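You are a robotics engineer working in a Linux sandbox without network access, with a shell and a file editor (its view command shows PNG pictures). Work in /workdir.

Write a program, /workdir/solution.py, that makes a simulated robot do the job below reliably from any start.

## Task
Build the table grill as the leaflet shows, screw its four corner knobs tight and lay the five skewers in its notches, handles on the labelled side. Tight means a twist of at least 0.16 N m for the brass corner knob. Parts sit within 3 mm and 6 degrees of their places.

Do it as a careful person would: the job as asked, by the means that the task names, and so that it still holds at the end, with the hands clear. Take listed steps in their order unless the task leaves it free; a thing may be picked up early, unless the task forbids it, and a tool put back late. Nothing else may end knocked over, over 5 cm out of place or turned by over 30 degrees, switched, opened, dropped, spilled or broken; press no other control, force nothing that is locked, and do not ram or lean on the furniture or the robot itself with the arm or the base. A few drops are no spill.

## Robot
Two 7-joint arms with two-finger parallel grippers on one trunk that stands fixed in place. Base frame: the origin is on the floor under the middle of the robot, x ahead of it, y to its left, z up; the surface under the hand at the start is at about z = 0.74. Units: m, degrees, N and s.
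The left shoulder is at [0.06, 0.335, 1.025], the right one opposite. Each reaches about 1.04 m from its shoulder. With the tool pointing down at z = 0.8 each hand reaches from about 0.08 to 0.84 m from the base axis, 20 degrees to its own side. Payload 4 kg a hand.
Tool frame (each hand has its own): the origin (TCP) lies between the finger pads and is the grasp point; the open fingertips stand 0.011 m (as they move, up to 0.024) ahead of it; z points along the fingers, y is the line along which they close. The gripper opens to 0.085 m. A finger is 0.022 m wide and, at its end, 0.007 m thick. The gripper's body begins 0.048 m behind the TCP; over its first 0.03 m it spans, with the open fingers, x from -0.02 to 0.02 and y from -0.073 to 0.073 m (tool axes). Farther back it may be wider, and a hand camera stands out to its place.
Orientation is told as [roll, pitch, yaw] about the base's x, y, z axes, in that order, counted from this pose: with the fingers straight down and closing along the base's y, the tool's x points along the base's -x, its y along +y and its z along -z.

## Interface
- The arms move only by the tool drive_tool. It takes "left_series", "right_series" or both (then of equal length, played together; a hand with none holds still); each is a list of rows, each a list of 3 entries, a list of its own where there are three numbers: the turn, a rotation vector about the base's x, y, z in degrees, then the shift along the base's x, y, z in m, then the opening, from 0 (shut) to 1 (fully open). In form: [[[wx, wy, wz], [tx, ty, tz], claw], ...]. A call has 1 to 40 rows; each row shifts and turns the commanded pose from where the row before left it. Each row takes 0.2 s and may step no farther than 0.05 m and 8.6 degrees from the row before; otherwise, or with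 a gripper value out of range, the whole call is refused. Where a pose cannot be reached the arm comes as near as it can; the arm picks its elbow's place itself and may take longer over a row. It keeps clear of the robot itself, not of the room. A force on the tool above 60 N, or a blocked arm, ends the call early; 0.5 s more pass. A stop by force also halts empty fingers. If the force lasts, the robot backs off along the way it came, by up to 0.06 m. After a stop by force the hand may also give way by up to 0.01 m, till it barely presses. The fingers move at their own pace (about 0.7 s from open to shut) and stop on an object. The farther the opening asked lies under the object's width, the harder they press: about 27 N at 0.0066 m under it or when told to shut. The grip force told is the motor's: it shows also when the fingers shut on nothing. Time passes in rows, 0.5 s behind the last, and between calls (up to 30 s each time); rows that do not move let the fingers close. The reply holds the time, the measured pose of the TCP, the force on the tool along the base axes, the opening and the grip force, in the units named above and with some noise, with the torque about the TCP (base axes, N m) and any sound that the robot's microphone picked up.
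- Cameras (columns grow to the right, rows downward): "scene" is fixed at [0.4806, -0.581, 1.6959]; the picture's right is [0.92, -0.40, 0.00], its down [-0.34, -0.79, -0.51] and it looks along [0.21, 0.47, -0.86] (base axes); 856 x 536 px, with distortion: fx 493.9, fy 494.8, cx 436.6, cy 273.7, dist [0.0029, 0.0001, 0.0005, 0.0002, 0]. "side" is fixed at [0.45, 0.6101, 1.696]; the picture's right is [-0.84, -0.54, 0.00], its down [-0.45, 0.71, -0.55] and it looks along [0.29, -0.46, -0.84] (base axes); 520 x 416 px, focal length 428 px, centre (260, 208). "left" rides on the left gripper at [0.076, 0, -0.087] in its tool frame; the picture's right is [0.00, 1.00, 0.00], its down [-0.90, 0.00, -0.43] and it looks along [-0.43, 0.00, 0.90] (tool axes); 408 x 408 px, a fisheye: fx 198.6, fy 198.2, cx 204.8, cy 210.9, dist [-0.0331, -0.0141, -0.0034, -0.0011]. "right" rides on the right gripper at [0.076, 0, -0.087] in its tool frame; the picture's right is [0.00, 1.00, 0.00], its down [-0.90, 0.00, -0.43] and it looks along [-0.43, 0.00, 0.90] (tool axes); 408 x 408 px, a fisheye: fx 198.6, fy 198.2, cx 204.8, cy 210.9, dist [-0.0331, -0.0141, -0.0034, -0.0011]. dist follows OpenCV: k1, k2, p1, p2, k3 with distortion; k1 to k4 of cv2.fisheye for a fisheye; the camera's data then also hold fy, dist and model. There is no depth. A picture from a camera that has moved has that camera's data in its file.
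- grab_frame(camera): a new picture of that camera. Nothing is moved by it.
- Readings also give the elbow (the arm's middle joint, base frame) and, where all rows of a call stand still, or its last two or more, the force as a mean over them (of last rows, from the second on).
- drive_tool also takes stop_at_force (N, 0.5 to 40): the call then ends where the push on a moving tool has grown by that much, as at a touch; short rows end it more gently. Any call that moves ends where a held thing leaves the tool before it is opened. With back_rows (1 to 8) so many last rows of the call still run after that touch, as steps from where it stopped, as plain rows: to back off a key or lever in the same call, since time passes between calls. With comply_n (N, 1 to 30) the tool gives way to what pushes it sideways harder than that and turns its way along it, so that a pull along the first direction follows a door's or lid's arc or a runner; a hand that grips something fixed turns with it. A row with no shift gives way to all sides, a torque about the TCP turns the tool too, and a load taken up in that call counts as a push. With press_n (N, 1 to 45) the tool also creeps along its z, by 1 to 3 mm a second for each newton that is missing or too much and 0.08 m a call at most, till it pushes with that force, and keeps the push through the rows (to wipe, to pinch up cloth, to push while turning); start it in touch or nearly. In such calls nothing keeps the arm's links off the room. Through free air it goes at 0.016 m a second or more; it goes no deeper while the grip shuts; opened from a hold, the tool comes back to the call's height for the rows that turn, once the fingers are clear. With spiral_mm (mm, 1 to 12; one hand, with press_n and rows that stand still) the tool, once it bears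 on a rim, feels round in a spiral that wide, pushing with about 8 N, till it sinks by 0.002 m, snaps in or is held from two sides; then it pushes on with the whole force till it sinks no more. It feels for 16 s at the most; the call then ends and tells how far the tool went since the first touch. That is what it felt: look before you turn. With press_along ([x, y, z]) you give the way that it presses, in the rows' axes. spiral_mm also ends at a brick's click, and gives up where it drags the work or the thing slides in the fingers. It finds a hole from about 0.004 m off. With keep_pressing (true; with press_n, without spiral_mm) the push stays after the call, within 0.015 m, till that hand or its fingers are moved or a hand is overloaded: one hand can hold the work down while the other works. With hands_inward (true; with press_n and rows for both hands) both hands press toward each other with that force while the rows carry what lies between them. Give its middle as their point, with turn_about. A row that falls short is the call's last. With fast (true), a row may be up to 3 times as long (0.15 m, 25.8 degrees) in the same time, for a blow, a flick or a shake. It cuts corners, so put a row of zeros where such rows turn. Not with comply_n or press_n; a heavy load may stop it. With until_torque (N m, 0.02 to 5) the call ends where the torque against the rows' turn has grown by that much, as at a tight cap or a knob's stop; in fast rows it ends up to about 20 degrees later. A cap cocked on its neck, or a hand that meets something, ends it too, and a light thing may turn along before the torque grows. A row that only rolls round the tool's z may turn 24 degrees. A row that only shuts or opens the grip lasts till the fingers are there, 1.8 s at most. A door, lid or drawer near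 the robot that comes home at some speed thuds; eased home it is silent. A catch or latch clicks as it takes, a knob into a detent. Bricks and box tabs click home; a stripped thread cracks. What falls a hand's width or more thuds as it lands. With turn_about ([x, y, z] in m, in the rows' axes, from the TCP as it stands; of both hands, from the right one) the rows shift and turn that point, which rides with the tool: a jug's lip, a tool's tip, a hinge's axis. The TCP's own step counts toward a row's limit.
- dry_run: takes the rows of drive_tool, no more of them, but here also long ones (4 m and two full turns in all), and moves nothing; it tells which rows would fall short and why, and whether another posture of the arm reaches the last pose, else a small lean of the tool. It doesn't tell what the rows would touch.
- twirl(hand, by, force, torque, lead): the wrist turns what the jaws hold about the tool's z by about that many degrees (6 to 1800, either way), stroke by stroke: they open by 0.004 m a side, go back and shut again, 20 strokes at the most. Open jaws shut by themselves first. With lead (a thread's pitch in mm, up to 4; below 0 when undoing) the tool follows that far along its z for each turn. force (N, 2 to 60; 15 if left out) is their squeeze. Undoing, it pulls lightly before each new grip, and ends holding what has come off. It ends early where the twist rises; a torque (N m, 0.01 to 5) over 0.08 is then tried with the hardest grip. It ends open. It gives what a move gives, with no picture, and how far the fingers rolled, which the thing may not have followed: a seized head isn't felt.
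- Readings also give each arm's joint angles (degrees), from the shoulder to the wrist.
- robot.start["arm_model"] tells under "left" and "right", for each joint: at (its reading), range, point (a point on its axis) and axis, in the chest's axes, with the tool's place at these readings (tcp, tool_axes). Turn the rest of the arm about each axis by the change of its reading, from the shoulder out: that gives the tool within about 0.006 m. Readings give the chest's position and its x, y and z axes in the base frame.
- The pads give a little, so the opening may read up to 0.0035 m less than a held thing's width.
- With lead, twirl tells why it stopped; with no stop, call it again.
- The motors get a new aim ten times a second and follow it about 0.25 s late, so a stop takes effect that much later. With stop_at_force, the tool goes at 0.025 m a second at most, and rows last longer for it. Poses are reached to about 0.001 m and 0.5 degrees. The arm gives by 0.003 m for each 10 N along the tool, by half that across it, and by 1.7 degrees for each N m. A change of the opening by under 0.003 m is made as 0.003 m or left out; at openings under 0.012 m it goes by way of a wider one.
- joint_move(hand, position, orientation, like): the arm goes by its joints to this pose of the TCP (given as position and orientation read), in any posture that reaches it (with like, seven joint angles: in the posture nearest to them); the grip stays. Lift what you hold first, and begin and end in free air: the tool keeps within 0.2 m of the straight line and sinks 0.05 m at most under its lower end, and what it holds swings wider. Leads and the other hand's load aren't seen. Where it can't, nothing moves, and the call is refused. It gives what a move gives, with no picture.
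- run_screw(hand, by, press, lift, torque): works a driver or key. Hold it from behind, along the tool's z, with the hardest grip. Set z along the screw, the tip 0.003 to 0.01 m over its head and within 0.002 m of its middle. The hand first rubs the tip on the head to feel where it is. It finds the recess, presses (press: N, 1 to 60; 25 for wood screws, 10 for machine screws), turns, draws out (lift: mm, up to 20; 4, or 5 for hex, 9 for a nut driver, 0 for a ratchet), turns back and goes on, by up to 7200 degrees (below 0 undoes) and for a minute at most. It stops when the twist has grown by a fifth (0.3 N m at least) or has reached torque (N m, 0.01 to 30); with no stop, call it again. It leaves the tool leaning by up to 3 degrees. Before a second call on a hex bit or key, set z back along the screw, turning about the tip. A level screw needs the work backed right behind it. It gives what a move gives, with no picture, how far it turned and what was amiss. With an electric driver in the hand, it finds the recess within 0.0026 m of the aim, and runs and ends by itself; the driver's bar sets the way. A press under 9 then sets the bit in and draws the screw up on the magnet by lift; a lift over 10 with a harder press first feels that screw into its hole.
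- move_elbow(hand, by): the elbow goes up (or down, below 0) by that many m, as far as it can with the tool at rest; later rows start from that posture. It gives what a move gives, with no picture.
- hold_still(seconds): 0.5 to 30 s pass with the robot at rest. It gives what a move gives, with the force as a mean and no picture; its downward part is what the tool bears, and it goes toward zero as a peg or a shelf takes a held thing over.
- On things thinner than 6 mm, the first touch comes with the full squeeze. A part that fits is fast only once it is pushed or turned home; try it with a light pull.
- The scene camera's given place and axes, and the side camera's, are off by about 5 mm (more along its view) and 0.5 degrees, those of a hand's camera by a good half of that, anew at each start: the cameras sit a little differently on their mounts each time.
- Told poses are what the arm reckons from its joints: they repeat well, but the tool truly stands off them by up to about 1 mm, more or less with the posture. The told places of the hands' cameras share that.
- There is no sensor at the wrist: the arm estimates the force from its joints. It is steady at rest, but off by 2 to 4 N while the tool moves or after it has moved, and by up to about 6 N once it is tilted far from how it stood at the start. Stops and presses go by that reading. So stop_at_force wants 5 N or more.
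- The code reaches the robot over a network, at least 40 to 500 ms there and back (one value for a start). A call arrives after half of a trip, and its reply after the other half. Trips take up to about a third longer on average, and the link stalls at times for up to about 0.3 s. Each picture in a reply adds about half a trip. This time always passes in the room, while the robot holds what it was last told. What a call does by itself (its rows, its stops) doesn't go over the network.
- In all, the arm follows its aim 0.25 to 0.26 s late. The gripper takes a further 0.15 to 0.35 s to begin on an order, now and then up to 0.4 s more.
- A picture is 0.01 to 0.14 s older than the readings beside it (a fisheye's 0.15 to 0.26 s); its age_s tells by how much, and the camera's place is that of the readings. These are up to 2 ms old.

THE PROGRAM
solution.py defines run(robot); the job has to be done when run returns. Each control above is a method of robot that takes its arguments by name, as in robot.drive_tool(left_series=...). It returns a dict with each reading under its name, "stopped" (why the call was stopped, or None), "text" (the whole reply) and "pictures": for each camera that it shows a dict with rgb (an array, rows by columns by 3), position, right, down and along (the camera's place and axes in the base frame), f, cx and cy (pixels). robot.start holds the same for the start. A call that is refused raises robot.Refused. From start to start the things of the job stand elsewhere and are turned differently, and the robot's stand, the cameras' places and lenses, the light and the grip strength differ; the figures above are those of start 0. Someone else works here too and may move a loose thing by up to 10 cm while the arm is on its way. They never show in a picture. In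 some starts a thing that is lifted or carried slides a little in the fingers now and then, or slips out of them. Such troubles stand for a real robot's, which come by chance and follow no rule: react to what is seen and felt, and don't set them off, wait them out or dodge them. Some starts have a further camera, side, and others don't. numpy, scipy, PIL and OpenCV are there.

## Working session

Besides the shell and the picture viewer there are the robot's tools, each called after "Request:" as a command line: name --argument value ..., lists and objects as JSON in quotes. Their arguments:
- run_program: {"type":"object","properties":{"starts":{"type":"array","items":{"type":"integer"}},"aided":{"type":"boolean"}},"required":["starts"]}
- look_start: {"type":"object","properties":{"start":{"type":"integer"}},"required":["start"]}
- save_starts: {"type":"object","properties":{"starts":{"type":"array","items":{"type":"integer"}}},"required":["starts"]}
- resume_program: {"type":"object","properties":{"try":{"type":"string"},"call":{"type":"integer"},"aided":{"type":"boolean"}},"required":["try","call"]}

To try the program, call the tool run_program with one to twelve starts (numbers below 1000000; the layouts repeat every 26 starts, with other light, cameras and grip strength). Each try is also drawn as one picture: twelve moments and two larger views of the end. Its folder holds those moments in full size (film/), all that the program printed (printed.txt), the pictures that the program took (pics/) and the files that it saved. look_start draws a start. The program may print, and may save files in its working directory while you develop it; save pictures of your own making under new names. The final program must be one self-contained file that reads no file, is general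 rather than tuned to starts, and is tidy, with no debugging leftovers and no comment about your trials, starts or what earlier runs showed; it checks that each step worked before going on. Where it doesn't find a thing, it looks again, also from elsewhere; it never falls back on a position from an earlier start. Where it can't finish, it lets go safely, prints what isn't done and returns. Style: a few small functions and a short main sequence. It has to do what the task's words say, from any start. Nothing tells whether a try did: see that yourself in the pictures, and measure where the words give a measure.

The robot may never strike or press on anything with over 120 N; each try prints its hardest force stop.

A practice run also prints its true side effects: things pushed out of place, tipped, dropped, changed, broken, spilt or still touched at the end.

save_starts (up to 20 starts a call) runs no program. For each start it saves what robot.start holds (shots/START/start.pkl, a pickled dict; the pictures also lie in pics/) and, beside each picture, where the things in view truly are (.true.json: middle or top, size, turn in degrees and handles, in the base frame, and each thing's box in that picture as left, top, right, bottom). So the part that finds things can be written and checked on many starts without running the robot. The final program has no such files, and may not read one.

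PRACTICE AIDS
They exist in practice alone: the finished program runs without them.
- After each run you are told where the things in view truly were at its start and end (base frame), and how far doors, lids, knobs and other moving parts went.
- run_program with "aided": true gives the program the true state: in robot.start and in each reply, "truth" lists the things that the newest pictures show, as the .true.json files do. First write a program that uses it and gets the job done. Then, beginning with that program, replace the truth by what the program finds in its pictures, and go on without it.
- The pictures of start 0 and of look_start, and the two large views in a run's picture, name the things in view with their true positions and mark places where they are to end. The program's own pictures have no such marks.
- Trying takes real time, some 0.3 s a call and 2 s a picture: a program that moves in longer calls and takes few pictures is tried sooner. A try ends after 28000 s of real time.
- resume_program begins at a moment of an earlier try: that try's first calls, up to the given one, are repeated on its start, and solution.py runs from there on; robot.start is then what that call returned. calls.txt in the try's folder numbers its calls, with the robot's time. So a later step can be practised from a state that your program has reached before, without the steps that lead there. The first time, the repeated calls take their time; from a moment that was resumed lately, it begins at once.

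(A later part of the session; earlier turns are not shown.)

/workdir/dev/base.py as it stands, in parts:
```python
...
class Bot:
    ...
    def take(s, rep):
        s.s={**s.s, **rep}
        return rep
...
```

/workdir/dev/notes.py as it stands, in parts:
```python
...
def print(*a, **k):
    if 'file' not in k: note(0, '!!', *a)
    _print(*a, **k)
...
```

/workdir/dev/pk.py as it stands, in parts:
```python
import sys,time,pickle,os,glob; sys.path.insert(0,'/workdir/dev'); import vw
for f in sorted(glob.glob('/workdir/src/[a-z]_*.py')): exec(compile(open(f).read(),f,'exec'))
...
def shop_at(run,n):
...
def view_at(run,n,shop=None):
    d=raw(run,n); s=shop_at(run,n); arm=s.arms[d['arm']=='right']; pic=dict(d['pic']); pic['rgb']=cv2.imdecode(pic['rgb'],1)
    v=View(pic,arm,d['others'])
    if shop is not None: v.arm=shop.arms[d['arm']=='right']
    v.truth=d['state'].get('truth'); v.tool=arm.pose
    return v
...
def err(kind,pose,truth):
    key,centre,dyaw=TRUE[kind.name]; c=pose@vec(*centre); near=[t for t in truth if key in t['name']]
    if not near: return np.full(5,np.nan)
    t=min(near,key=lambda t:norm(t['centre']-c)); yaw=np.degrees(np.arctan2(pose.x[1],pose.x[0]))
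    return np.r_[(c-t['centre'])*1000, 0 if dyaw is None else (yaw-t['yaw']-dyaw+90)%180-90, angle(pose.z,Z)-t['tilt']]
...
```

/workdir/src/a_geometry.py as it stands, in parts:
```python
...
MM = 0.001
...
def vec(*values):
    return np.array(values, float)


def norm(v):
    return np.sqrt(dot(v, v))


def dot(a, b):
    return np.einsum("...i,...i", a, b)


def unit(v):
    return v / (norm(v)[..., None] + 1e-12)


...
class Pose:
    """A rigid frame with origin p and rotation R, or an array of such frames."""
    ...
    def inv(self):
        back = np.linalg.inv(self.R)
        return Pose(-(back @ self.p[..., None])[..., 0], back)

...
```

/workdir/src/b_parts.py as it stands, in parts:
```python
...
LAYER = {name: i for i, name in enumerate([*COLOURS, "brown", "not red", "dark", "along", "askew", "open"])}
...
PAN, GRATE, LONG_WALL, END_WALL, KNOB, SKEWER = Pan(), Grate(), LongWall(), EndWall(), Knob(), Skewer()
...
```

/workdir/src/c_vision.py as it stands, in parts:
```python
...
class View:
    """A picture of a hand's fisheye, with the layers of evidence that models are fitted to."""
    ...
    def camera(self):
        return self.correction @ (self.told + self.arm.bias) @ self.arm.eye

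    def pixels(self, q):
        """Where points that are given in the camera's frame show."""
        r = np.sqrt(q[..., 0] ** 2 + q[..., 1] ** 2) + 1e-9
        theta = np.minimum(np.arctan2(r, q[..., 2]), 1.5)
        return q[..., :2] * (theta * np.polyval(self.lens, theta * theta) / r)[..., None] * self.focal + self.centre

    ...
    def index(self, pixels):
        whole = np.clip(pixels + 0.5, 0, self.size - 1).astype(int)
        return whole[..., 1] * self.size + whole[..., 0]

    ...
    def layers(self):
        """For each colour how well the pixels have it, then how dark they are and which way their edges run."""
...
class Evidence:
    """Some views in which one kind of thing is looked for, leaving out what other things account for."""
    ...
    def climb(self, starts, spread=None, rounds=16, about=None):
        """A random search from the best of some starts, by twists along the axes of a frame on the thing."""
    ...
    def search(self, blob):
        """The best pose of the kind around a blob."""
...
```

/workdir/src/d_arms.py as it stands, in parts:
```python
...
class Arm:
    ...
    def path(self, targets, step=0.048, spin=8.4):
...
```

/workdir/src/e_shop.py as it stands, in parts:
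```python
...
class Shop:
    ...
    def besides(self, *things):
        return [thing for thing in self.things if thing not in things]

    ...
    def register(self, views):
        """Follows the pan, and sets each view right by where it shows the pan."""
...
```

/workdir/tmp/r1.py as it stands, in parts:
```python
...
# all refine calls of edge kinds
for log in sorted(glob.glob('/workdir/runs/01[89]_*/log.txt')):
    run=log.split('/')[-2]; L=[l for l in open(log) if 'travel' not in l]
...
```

```bash
cd /workdir && grep -H "knob" runs/01[89]_*/log.txt | grep -v "found\|knob \[0\." | cut -c6-150 | head -120
```

```text
018_start0/log.txt:  88 c 20 p20     knob [ 0.6  0.6  0.6  0.6  0.2 -0.1]
018_start0/log.txt:  88 c 20 p20     knob [ 0.6  0.6  0.6  0.2 -0.1]
018_start0/log.txt:  88 c 20 p20     knob [ 0.6  0.6  0.2 -0.1]
018_start0/log.txt:  88 c 20 p20     knob [ 0.6  0.2 -0.1]
019_start1/log.txt:  89 c 16 p20     knob [ 0.8  0.7  0.7  0.7  0.2 -0.2]
019_start1/log.txt:  89 c 16 p20     knob [ 0.7  0.7  0.7  0.2 -0.2]
019_start1/log.txt:  89 c 16 p20     knob [ 0.7  0.7  0.2 -0.2]
019_start1/log.txt:  89 c 16 p20     knob [ 0.7  0.2 -0.2]
019_start1/log.txt: 536 c 47 p93 plan knob left 0.8 True [ 581. -166.  752.] lean 16 slant 0
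019_start1/log.txt: 545 c 47 p95   refined 0.72 0.68 knob [ 579. -167.  752.] err [-1.7 -0.6 -0.4] yaw 0.0 tilt 0.0/0.0
019_start1/log.txt: 545 c 48 p95 plan knob left 0.8 True [ 579. -167.  752.] lean 16 slant 0
019_start1/log.txt: 547 c 48 p96   refined 0.83 0.73 knob [ 580. -167.  752.] err [-0.9 -1.1 -0.3] yaw 0.0 tilt 0.0/0.0
019_start1/log.txt: 562 c 48 p97   held knob [768. 115. 880.] err [-1.9  0.9 -1.9] yaw 0.0 tilt 0.2/0.0
019_start1/log.txt: 566 c 48 p98   held knob [769. 115. 881.] err [-1.9  0.6 -3.6] yaw 0.0 tilt 0.3/0.0
019_start1/log.txt: 569 c 49 p99   held knob [769. 115. 883.] err [-3.6  1.5 -6.1] yaw 0.0 tilt 0.2/0.0
019_start1/log.txt: 574 c 49 p99   knob height 0.00018089751492655903
019_start1/log.txt: 582 c 49 p101 gone knob [-0.7 -0.7]
019_start1/log.txt: 582 c 49 p101 !! 582 s: the knob is not where it was
019_start1/log.txt: 589 c 50 p104     knob [ 0.7  0.7 -0.3]
019_start1/log.txt: 589 c 50 p104 plan knob left 1.4 True [ 585. -105.  752.] lean 16 slant 0
019_start1/log.txt: 598 c 51 p106   refined 0.39 0.59 knob [ 585. -106.  752.] err [-1.1  0.2 -0.3] yaw 0.0 tilt 0.0/0.0
019_start1/log.txt: 598 c 51 p106 plan knob left 1.5 True [ 585. -106.  752.] lean 16 slant 0
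019_start1/log.txt: 602 c 51 p107   refined 0.84 0.66 knob [ 585. -106.  752.] err [-1.1  0.2 -0.3] yaw 0.0 tilt 0.0/0.0
019_start1/log.txt: 617 c 52 p108   held knob [769. 116. 881.] err [-1.6  1.7 -2. ] yaw 0.0 tilt 0.4/0.0
019_start1/log.txt: 620 c 52 p109   held knob [771. 115. 883.] err [-1.3  1.3 -2.3] yaw 0.0 tilt 0.4/0.0
019_start1/log.txt: 626 c 52 p109   knob height 0.003252419044573629
019_start1/log.txt: 632 c 52 p109   knob height -0.0032475809554263213
019_start1/log.txt: 638 c 53 p111   refined 0.67 0.67 knob [770. 113. 866.] err [-0.4 -1.8 -2.4] yaw 0.0 tilt 1.0/0.0
019_start1/log.txt: 638 c 53 p111 misfit knob 1.07
019_start1/log.txt: 638 c 53 p111 plan knob left 0.5 True [770. 113. 866.] lean 16 slant 0
019_start1/log.txt: 645 c 53 p113   refined 0.71 0.73 knob [769. 115. 868.] err [-0.6 -0.3 -0.2] yaw 0.0 tilt 1.0/0.0
019_start1/log.txt: 645 c 53 p113 plan knob left 0.4 True [769. 115. 868.] lean 16 slant 0
019_start1/log.txt: 649 c 53 p114   refined 0.76 0.74 knob [769. 115. 868.] err [-1.  -0.5  0. ] yaw 0.0 tilt 1.0/0.0
019_start1/log.txt: 662 c 54 p115   held knob [769. 114. 880.] err [-1.4  0.1 -1.8] yaw 0.0 tilt 0.3/1.0
019_start1/log.txt: 665 c 54 p116   held knob [769. 115. 882.] err [-2.4  1.6 -4.2] yaw 0.0 tilt 0.2/1.0
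019_start1/log.txt: 670 c 54 p116   knob height 0.0005683107403440246
019_start1/log.txt: 676 c 55 p118   refined 0.67 0.67 knob [770. 114. 867.] err [ 0.1 -1.4 -1.1] yaw 0.0 tilt 0.1/0.0
019_start1/log.txt: 676 c 55 p118 misfit knob 0.55
019_start1/log.txt: 744 c 55 p118 plan knob right 0.8 True [ 565. -488.  752.] lean 16 slant 0
019_start1/log.txt: 753 c 55 p120   refined 0.70 0.73 knob [ 565. -490.  752.] err [-0.2  0.  -0.3] yaw 0.0 tilt 0.0/0.0
019_start1/log.txt: 753 c 55 p120 plan knob right 0.8 True [ 565. -490.  752.] lean 16 slant 0
019_start1/log.txt: 759 c 56 p121   refined 0.84 0.76 knob [ 564. -490.  752.] err [-0.6 -0.3 -0.2] yaw 0.0 tilt 0.0/0.0
019_start1/log.txt: 773 c 56 p122   held knob [ 768. -145.  882.] err [-0.7 -0.4 -2.4] yaw 0.0 tilt 0.2/0.0
019_start1/log.txt: 776 c 56 p123   held knob [ 769. -146.  882.] err [-1.9 -0.7 -3.5] yaw 0.0 tilt 0.4/0.0
019_start1/log.txt: 781 c 56 p123   knob height 0.0020168101995472476
019_start1/log.txt: 788 c 57 p125   refined 0.65 0.69 knob [ 770. -146.  867.] err [ 0.  -1.  -0.8] yaw 0.0 tilt 0.1/0.0
019_start1/log.txt: 788 c 57 p125 misfit knob 0.41
019_start1/log.txt: 788 c 57 p125 plan knob right 0.9 True [ 514. -342.  752.] lean 16 slant 0
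019_start1/log.txt: 796 c 58 p127   refined 0.72 0.70 knob [ 514. -343.  752.] err [-0.9 -0.3 -0. ] yaw 0.0 tilt 0.0/0.0
019_start1/log.txt: 796 c 58 p127 plan knob right 0.8 True [ 514. -343.  752.] lean 16 slant 0
019_start1/log.txt: 800 c 58 p128   refined 0.87 0.75 knob [ 514. -343.  752.] err [-0.7 -0.5 -0.2] yaw 0.0 tilt 0.0/0.0
019_start1/log.txt: 815 c 58 p129   held knob [639. 114. 881.] err [-0.9 -0.8 -1.6] yaw 0.0 tilt 0.2/0.0
019_start1/log.txt: 819 c 59 p130   held knob [639. 114. 881.] err [-1.2 -1.7 -2.7] yaw 0.0 tilt 0.5/0.0
019_start1/log.txt: 822 c 59 p131   held knob [639. 113. 881.] err [-2.  -2.6 -5.4] yaw 0.0 tilt 0.1/0.0
019_start1/log.txt: 827 c 59 p131   knob height 0.0006832271998523654
019_start1/log.txt: 834 c 60 p133 gone knob [-0.7 -0.7]
019_start1/log.txt: 834 c 60 p133 !! 834 s: the knob is not where it was
019_start1/log.txt: 845 c 60 p136     knob [ 0.4 -0.3 -0.4]
019_start1/log.txt: 845 c 61 p136 plan knob left 1.8 True [715. 140. 752.] lean 32 slant 0
019_start1/log.txt: 853 c 61 p138   refined 0.73 0.74 knob [716. 140. 751.] err [ 0.3 -0.3 -1. ] yaw 0.0 tilt 0.0/0.0
019_start1/log.txt: 853 c 61 p138 plan knob left 1.9 True [716. 140. 751.] lean 32 slant 0
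019_start1/log.txt: 862 c 61 p139   refined 0.73 0.74 knob [716. 140. 751.] err [ 0.4 -0.5 -1.2] yaw 0.0 tilt 0.0/0.0
019_start1/log.txt: 884 c 62 p139 plan knob left 0.8 True [527. 249. 751.] lean 8 slant 0
019_start1/log.txt: 889 c 62 p141   refined 0.73 0.66 knob [527. 249. 751.] err [-0.7  0.1 -0.5] yaw 0.0 tilt 0.1/0.0
019_start1/log.txt: 889 c 63 p141 plan knob left 0.7 True [527. 249. 752.] lean 8 slant 0
019_start1/log.txt: 892 c 63 p142   refined 0.69 0.67 knob [528. 249. 752.] err [-0.   0.1 -0.2] yaw 0.0 tilt 0.1/0.0
019_start1/log.txt: 908 c 63 p143   held knob [641. 113. 882.] err [-1.  -2.7 -1.3] yaw 0.0 tilt 0.4/0.0
019_start1/log.txt: 911 c 63 p144   held knob [640. 115. 882.] err [-0.9 -2.2 -1.8] yaw 0.0 tilt 0.4/0.0
019_start1/log.txt: 916 c 63 p144   knob height 0.004794977487522667
019_start1/log.txt: 926 c 63 p144   knob height -0.003005022512477362
019_start1/log.txt: 933 c 64 p146   refined 0.69 0.71 knob [640. 114. 868.] err [ 0.3 -0.7 -0.2] yaw 0.0 tilt 1.1/0.0
019_start1/log.txt: 933 c 64 p146 misfit knob 0.23
019_start1/log.txt: 933 c 64 p146 !! 933 s: no way to move the knob
019_start1/log.txt: 933 c 65 p146 !! 933 s: no way to move the knob
019_start1/log.txt: 933 c 65 p146 !! 933 s: no way to move the knob
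019_start1/log.txt: 933 c 66 p146 !! 933 s: no way to move the knob
019_start1/log.txt: 933 c 67 p146 !! 933 s: no way to move the knob
019_start1/log.txt: 933 c 67 p146 !! 933 s: no way to move the knob
019_start1/log.txt: 933 c 68 p146 !! 933 s: no way to move the knob
019_start1/log.txt: 933 c 68 p146 !! 933 s: no way to move the knob
019_start1/log.txt: 933 c 69 p146 !! 933 s: no way to move the knob
019_start1/log.txt: 933 c 69 p146 !! 933 s: no way to move the knob
019_start1/log.txt: 933 c 69 p146 !! Not done: the knob and all that comes after it.
019_start11/log.txt: 110 c 14 p20     knob [ 0.8  0.7  0.6  0.6  0.1 -0.1]
019_start11/log.txt: 110 c 14 p20     knob [ 0.7  0.6  0.6  0.1 -0.1]
019_start11/log.txt: 110 c 14 p20     knob [ 0.6  0.6  0.1 -0.1]
019_start11/log.txt: 110 c 14 p20     knob [ 0.6  0.  -0.1]
019_start18/log.txt: 551 c 46 p86 plan knob left 0.8 True [577. -21. 752.] lean 16 slant 0
019_start18/log.txt: 560 c 46 p88   refined 0.66 0.69 knob [577. -21. 752.] err [-0.7 -0.4 -0.3] yaw 0.0 tilt 0.0/0.0
019_start18/log.txt: 560 c 46 p88 plan knob left 0.8 True [577. -21. 752.] lean 16 slant 0
019_start18/log.txt: 568 c 46 p89   refined 0.81 0.73 knob [577. -21. 751.] err [-0.6 -0.4 -1.1] yaw 0.0 tilt 0.0/0.0
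019_start18/log.txt: 587 c 47 p90   held knob [765. 115. 881.] err [-3.5 -1.9 -2.5] yaw 0.0 tilt 0.5/1.0
019_start18/log.txt: 590 c 47 p91   held knob [769. 114. 883.] err [-3.5 -1.2 -3.8] yaw 0.0 tilt 0.2/0.0
019_start18/log.txt: 596 c 47 p91   knob height 0.0025107354564930517
019_start18/log.txt: 600 c 47 p91   knob height -0.0037892645435069205
019_start18/log.txt: 608 c 48 p93   refined 0.66 0.67 knob [769. 113. 867.] err [-0.6 -1.7 -0.8] yaw 0.0 tilt 0.9/0.0
019_start18/log.txt: 608 c 48 p93 misfit knob 0.43
019_start18/log.txt: 654 c 48 p93 plan knob right 0.9 True [ 513. -345.  752.] lean 16 slant 0
019_start18/log.txt: 663 c 49 p95   refined 0.71 0.70 knob [ 513. -345.  752.] err [-2.1  0.7 -0.5] yaw 0.0 tilt 0.0/0.0
019_start18/log.txt: 663 c 49 p95 plan knob right 0.9 True [ 513. -345.  752.] lean 16 slant 0
019_start18/log.txt: 668 c 49 p96   refined 0.86 0.74 knob [ 514. -347.  752.] err [-1.1 -1.1 -0.3] yaw 0.0 tilt 0.0/0.0
019_start18/log.txt: 685 c 49 p97   held knob [ 768. -148.  881.] err [-2.3 -0.6 -1.9] yaw 0.0 tilt 0.3/1.0
019_start18/log.txt: 689 c 50 p98   held knob [ 768. -146.  881.] err [-3.2 -1.1 -3.8] yaw 0.0 tilt 0.3/1.0
019_start18/log.txt: 693 c 50 p99   held knob [ 769. -147.  882.] err [-3.4 -1.9 -5.7] yaw 0.0 tilt 0.5/0.0
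019_start18/log.txt: 699 c 50 p99   knob height 0.0001507871982521225
019_start18/log.txt: 706 c 50 p101   refined 0.63 0.65 knob [ 768. -145.  869.] err [-1.6  0.   0.6] yaw 0.0 tilt 0.3/0.0
019_start18/log.txt: 706 c 50 p101 misfit knob 0.25
019_start18/log.txt: 706 c 51 p101 plan knob left 0.9 True [ 594. -135.  752.] lean 16 slant 0
019_start18/log.txt: 717 c 51 p103   refined 0.69 0.73 knob [ 594. -137.  752.] err [-2.  -0.5 -0.2] yaw 0.0 tilt 0.0/0.0
019_start18/log.txt: 717 c 52 p103 plan knob left 0.9 True [ 594. -137.  752.] lean 16 slant 0
019_start18/log.txt: 724 c 52 p104   refined 0.66 0.71 knob [ 594. -136.  752.] err [-2.1 -0.3 -0.3] yaw 0.0 tilt 0.0/0.0
019_start18/log.txt: 741 c 52 p105   held knob [640. 117. 884.] err [-0.4  0.2 -0.4] yaw 0.0 tilt 0.2/0.0
019_start18/log.txt: 745 c 52 p106   held knob [639. 115. 883.] err [ 0.2  1.1 -1.1] yaw 0.0 tilt 0.2/0.0
019_start18/log.txt: 751 c 52 p106   knob height -0.0009681479012675354
019_start18/log.txt: 758 c 53 p108   refined 0.60 0.61 knob [640. 115. 866.] err [ 0.1 -0.4 -1.5] yaw 0.0 tilt 0.7/0.0
019_start18/log.txt: 758 c 53 p108 misfit knob 0.72
019_start18/log.txt: 758 c 53 p108 plan knob right 0.6 True [ 543. -261.  752.] lean 8 slant 0
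019_start18/log.txt: 769 c 54 p110   refined 0.72 0.74 knob [ 545. -261.  753.] err [-0.2 -0.4  0.6] yaw 0.0 tilt 0.0/0.0
019_start18/log.txt: 769 c 54 p110 plan knob right 0.5 True [ 545. -261.  753.] lean 8 slant 0
019_start18/log.txt: 774 c 54 p111   refined 0.71 0.73 knob [ 544. -260.  752.] err [-0.8  0.5 -0.4] yaw 0.0 tilt 0.0/0.0
```

```bash
cd /workdir && cat > tmp/r2.py <<'E'
import sys; sys.path.insert(0,'/workdir/dev')
from pk import *
import re
MODE=[0]
def patches(self, patches, poses, layers):
    poses = self.camera.inv() @ poses
    q = poses @ (patches[:, :3] * MM)
    at = self.index(self.pixels(q))
    facing = np.maximum(-dot(unit(q), patches[:, 3:6] @ np.swapaxes(poses.R, -1, -2)), 0)
    if MODE[0]: facing=facing*dot(self.camera.p-REF[0],self.camera.p-REF[0])/dot(q,q)
    return facing / 127, layers.take(at + patches[:, 6].astype(int) * self.size ** 2), layers[LAYER["open"]].take(at)
View.patches=patches; REF=[0]
R={}
for log in sorted(glob.glob('/workdir/runs/01[89]_*/log.txt')):
    run=log.split('/')[-2]; L=[l for l in open(log) if 'travel' not in l]; last=-9
    for i,l in enumerate(L):
        m=re.search(r'p(\d+) +(refined \S+ \S+|held) knob \[ *(\S+) +(\S+) +(\S+)\]',l)
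        if not m: continue
        n=int(m[1]); shop=shop_at(run,n); c=vec(*map(float,m.groups()[2:]))*MM
        cat='held' if m[2]=='held' else 'seat' if c[2]>0.85 else 'close' if n==last+1 else 'first'; last=n
        ns={'held':[n],'close':range(n-2,n+1)}.get(cat,(n-1,n))
        views=[view_at(run,k,shop) for k in ns]; truth=views[-1].truth
        if cat in('held','seat'): shop.register(views)
        thing=min((t for t in shop.things if t.kind is KNOB),key=lambda t:norm(t.middle-c))
        tr=min((t for t in truth if 'knob' in t['name']),key=lambda t:norm(t['centre']-c))
        start=Pose(vec(*tr['centre'])-0.01175*Z+vec(1,-1,1)*MM); REF[0]=start.p+0.012*Z
        ev=Evidence(KNOB,views,shop.besides(thing))
        for MODE[0] in (0,1):
            R.setdefault((cat,MODE[0]),[]).append(err(KNOB,ev.climb(start[None],0.5*KNOB.spread),truth)[:3])
np.set_printoptions(precision=2)
for k in sorted(R): a=np.array(R[k]); print(k,len(a),a.mean(0),a.std(0),np.abs(a).max(0))
E
python3 tmp/r2.py; N=1 S=2 C=3 python3 dev/pk.py 019_start18 89 90 93 104 105 108
```

```text
('close', 0) 22 [-0.91 -0.1   0.41] [0.99 0.66 1.86] [3.19 1.7  4.6 ]
('close', 1) 22 [-0.83 -0.21  0.87] [0.89 0.71 2.  ] [3.2  1.68 4.93]
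('first', 0) 22 [-0.43 -0.04 -0.12] [0.99 0.79 1.46] [2.1  2.01 4.72]
('first', 1) 22 [-0.7  -0.16  0.92] [0.75 0.79 2.12] [2.06 1.7  5.85]
('held', 0) 38 [-2.67 -1.12 -9.4 ] [3.73 3.39 3.27] [11.6   8.1  16.34]
('held', 1) 38 [-0.45 -0.54 -0.94] [1.12 0.96 1.84] [2.71 2.24 6.41]
('seat', 0) 15 [-0.4  -0.37 -0.62] [0.59 0.91 1.09] [1.52 2.33 2.4 ]
('seat', 1) 15 [-0.42 -0.52  0.23] [0.66 0.74 1.2 ] [2.32 2.14 2.85]
```

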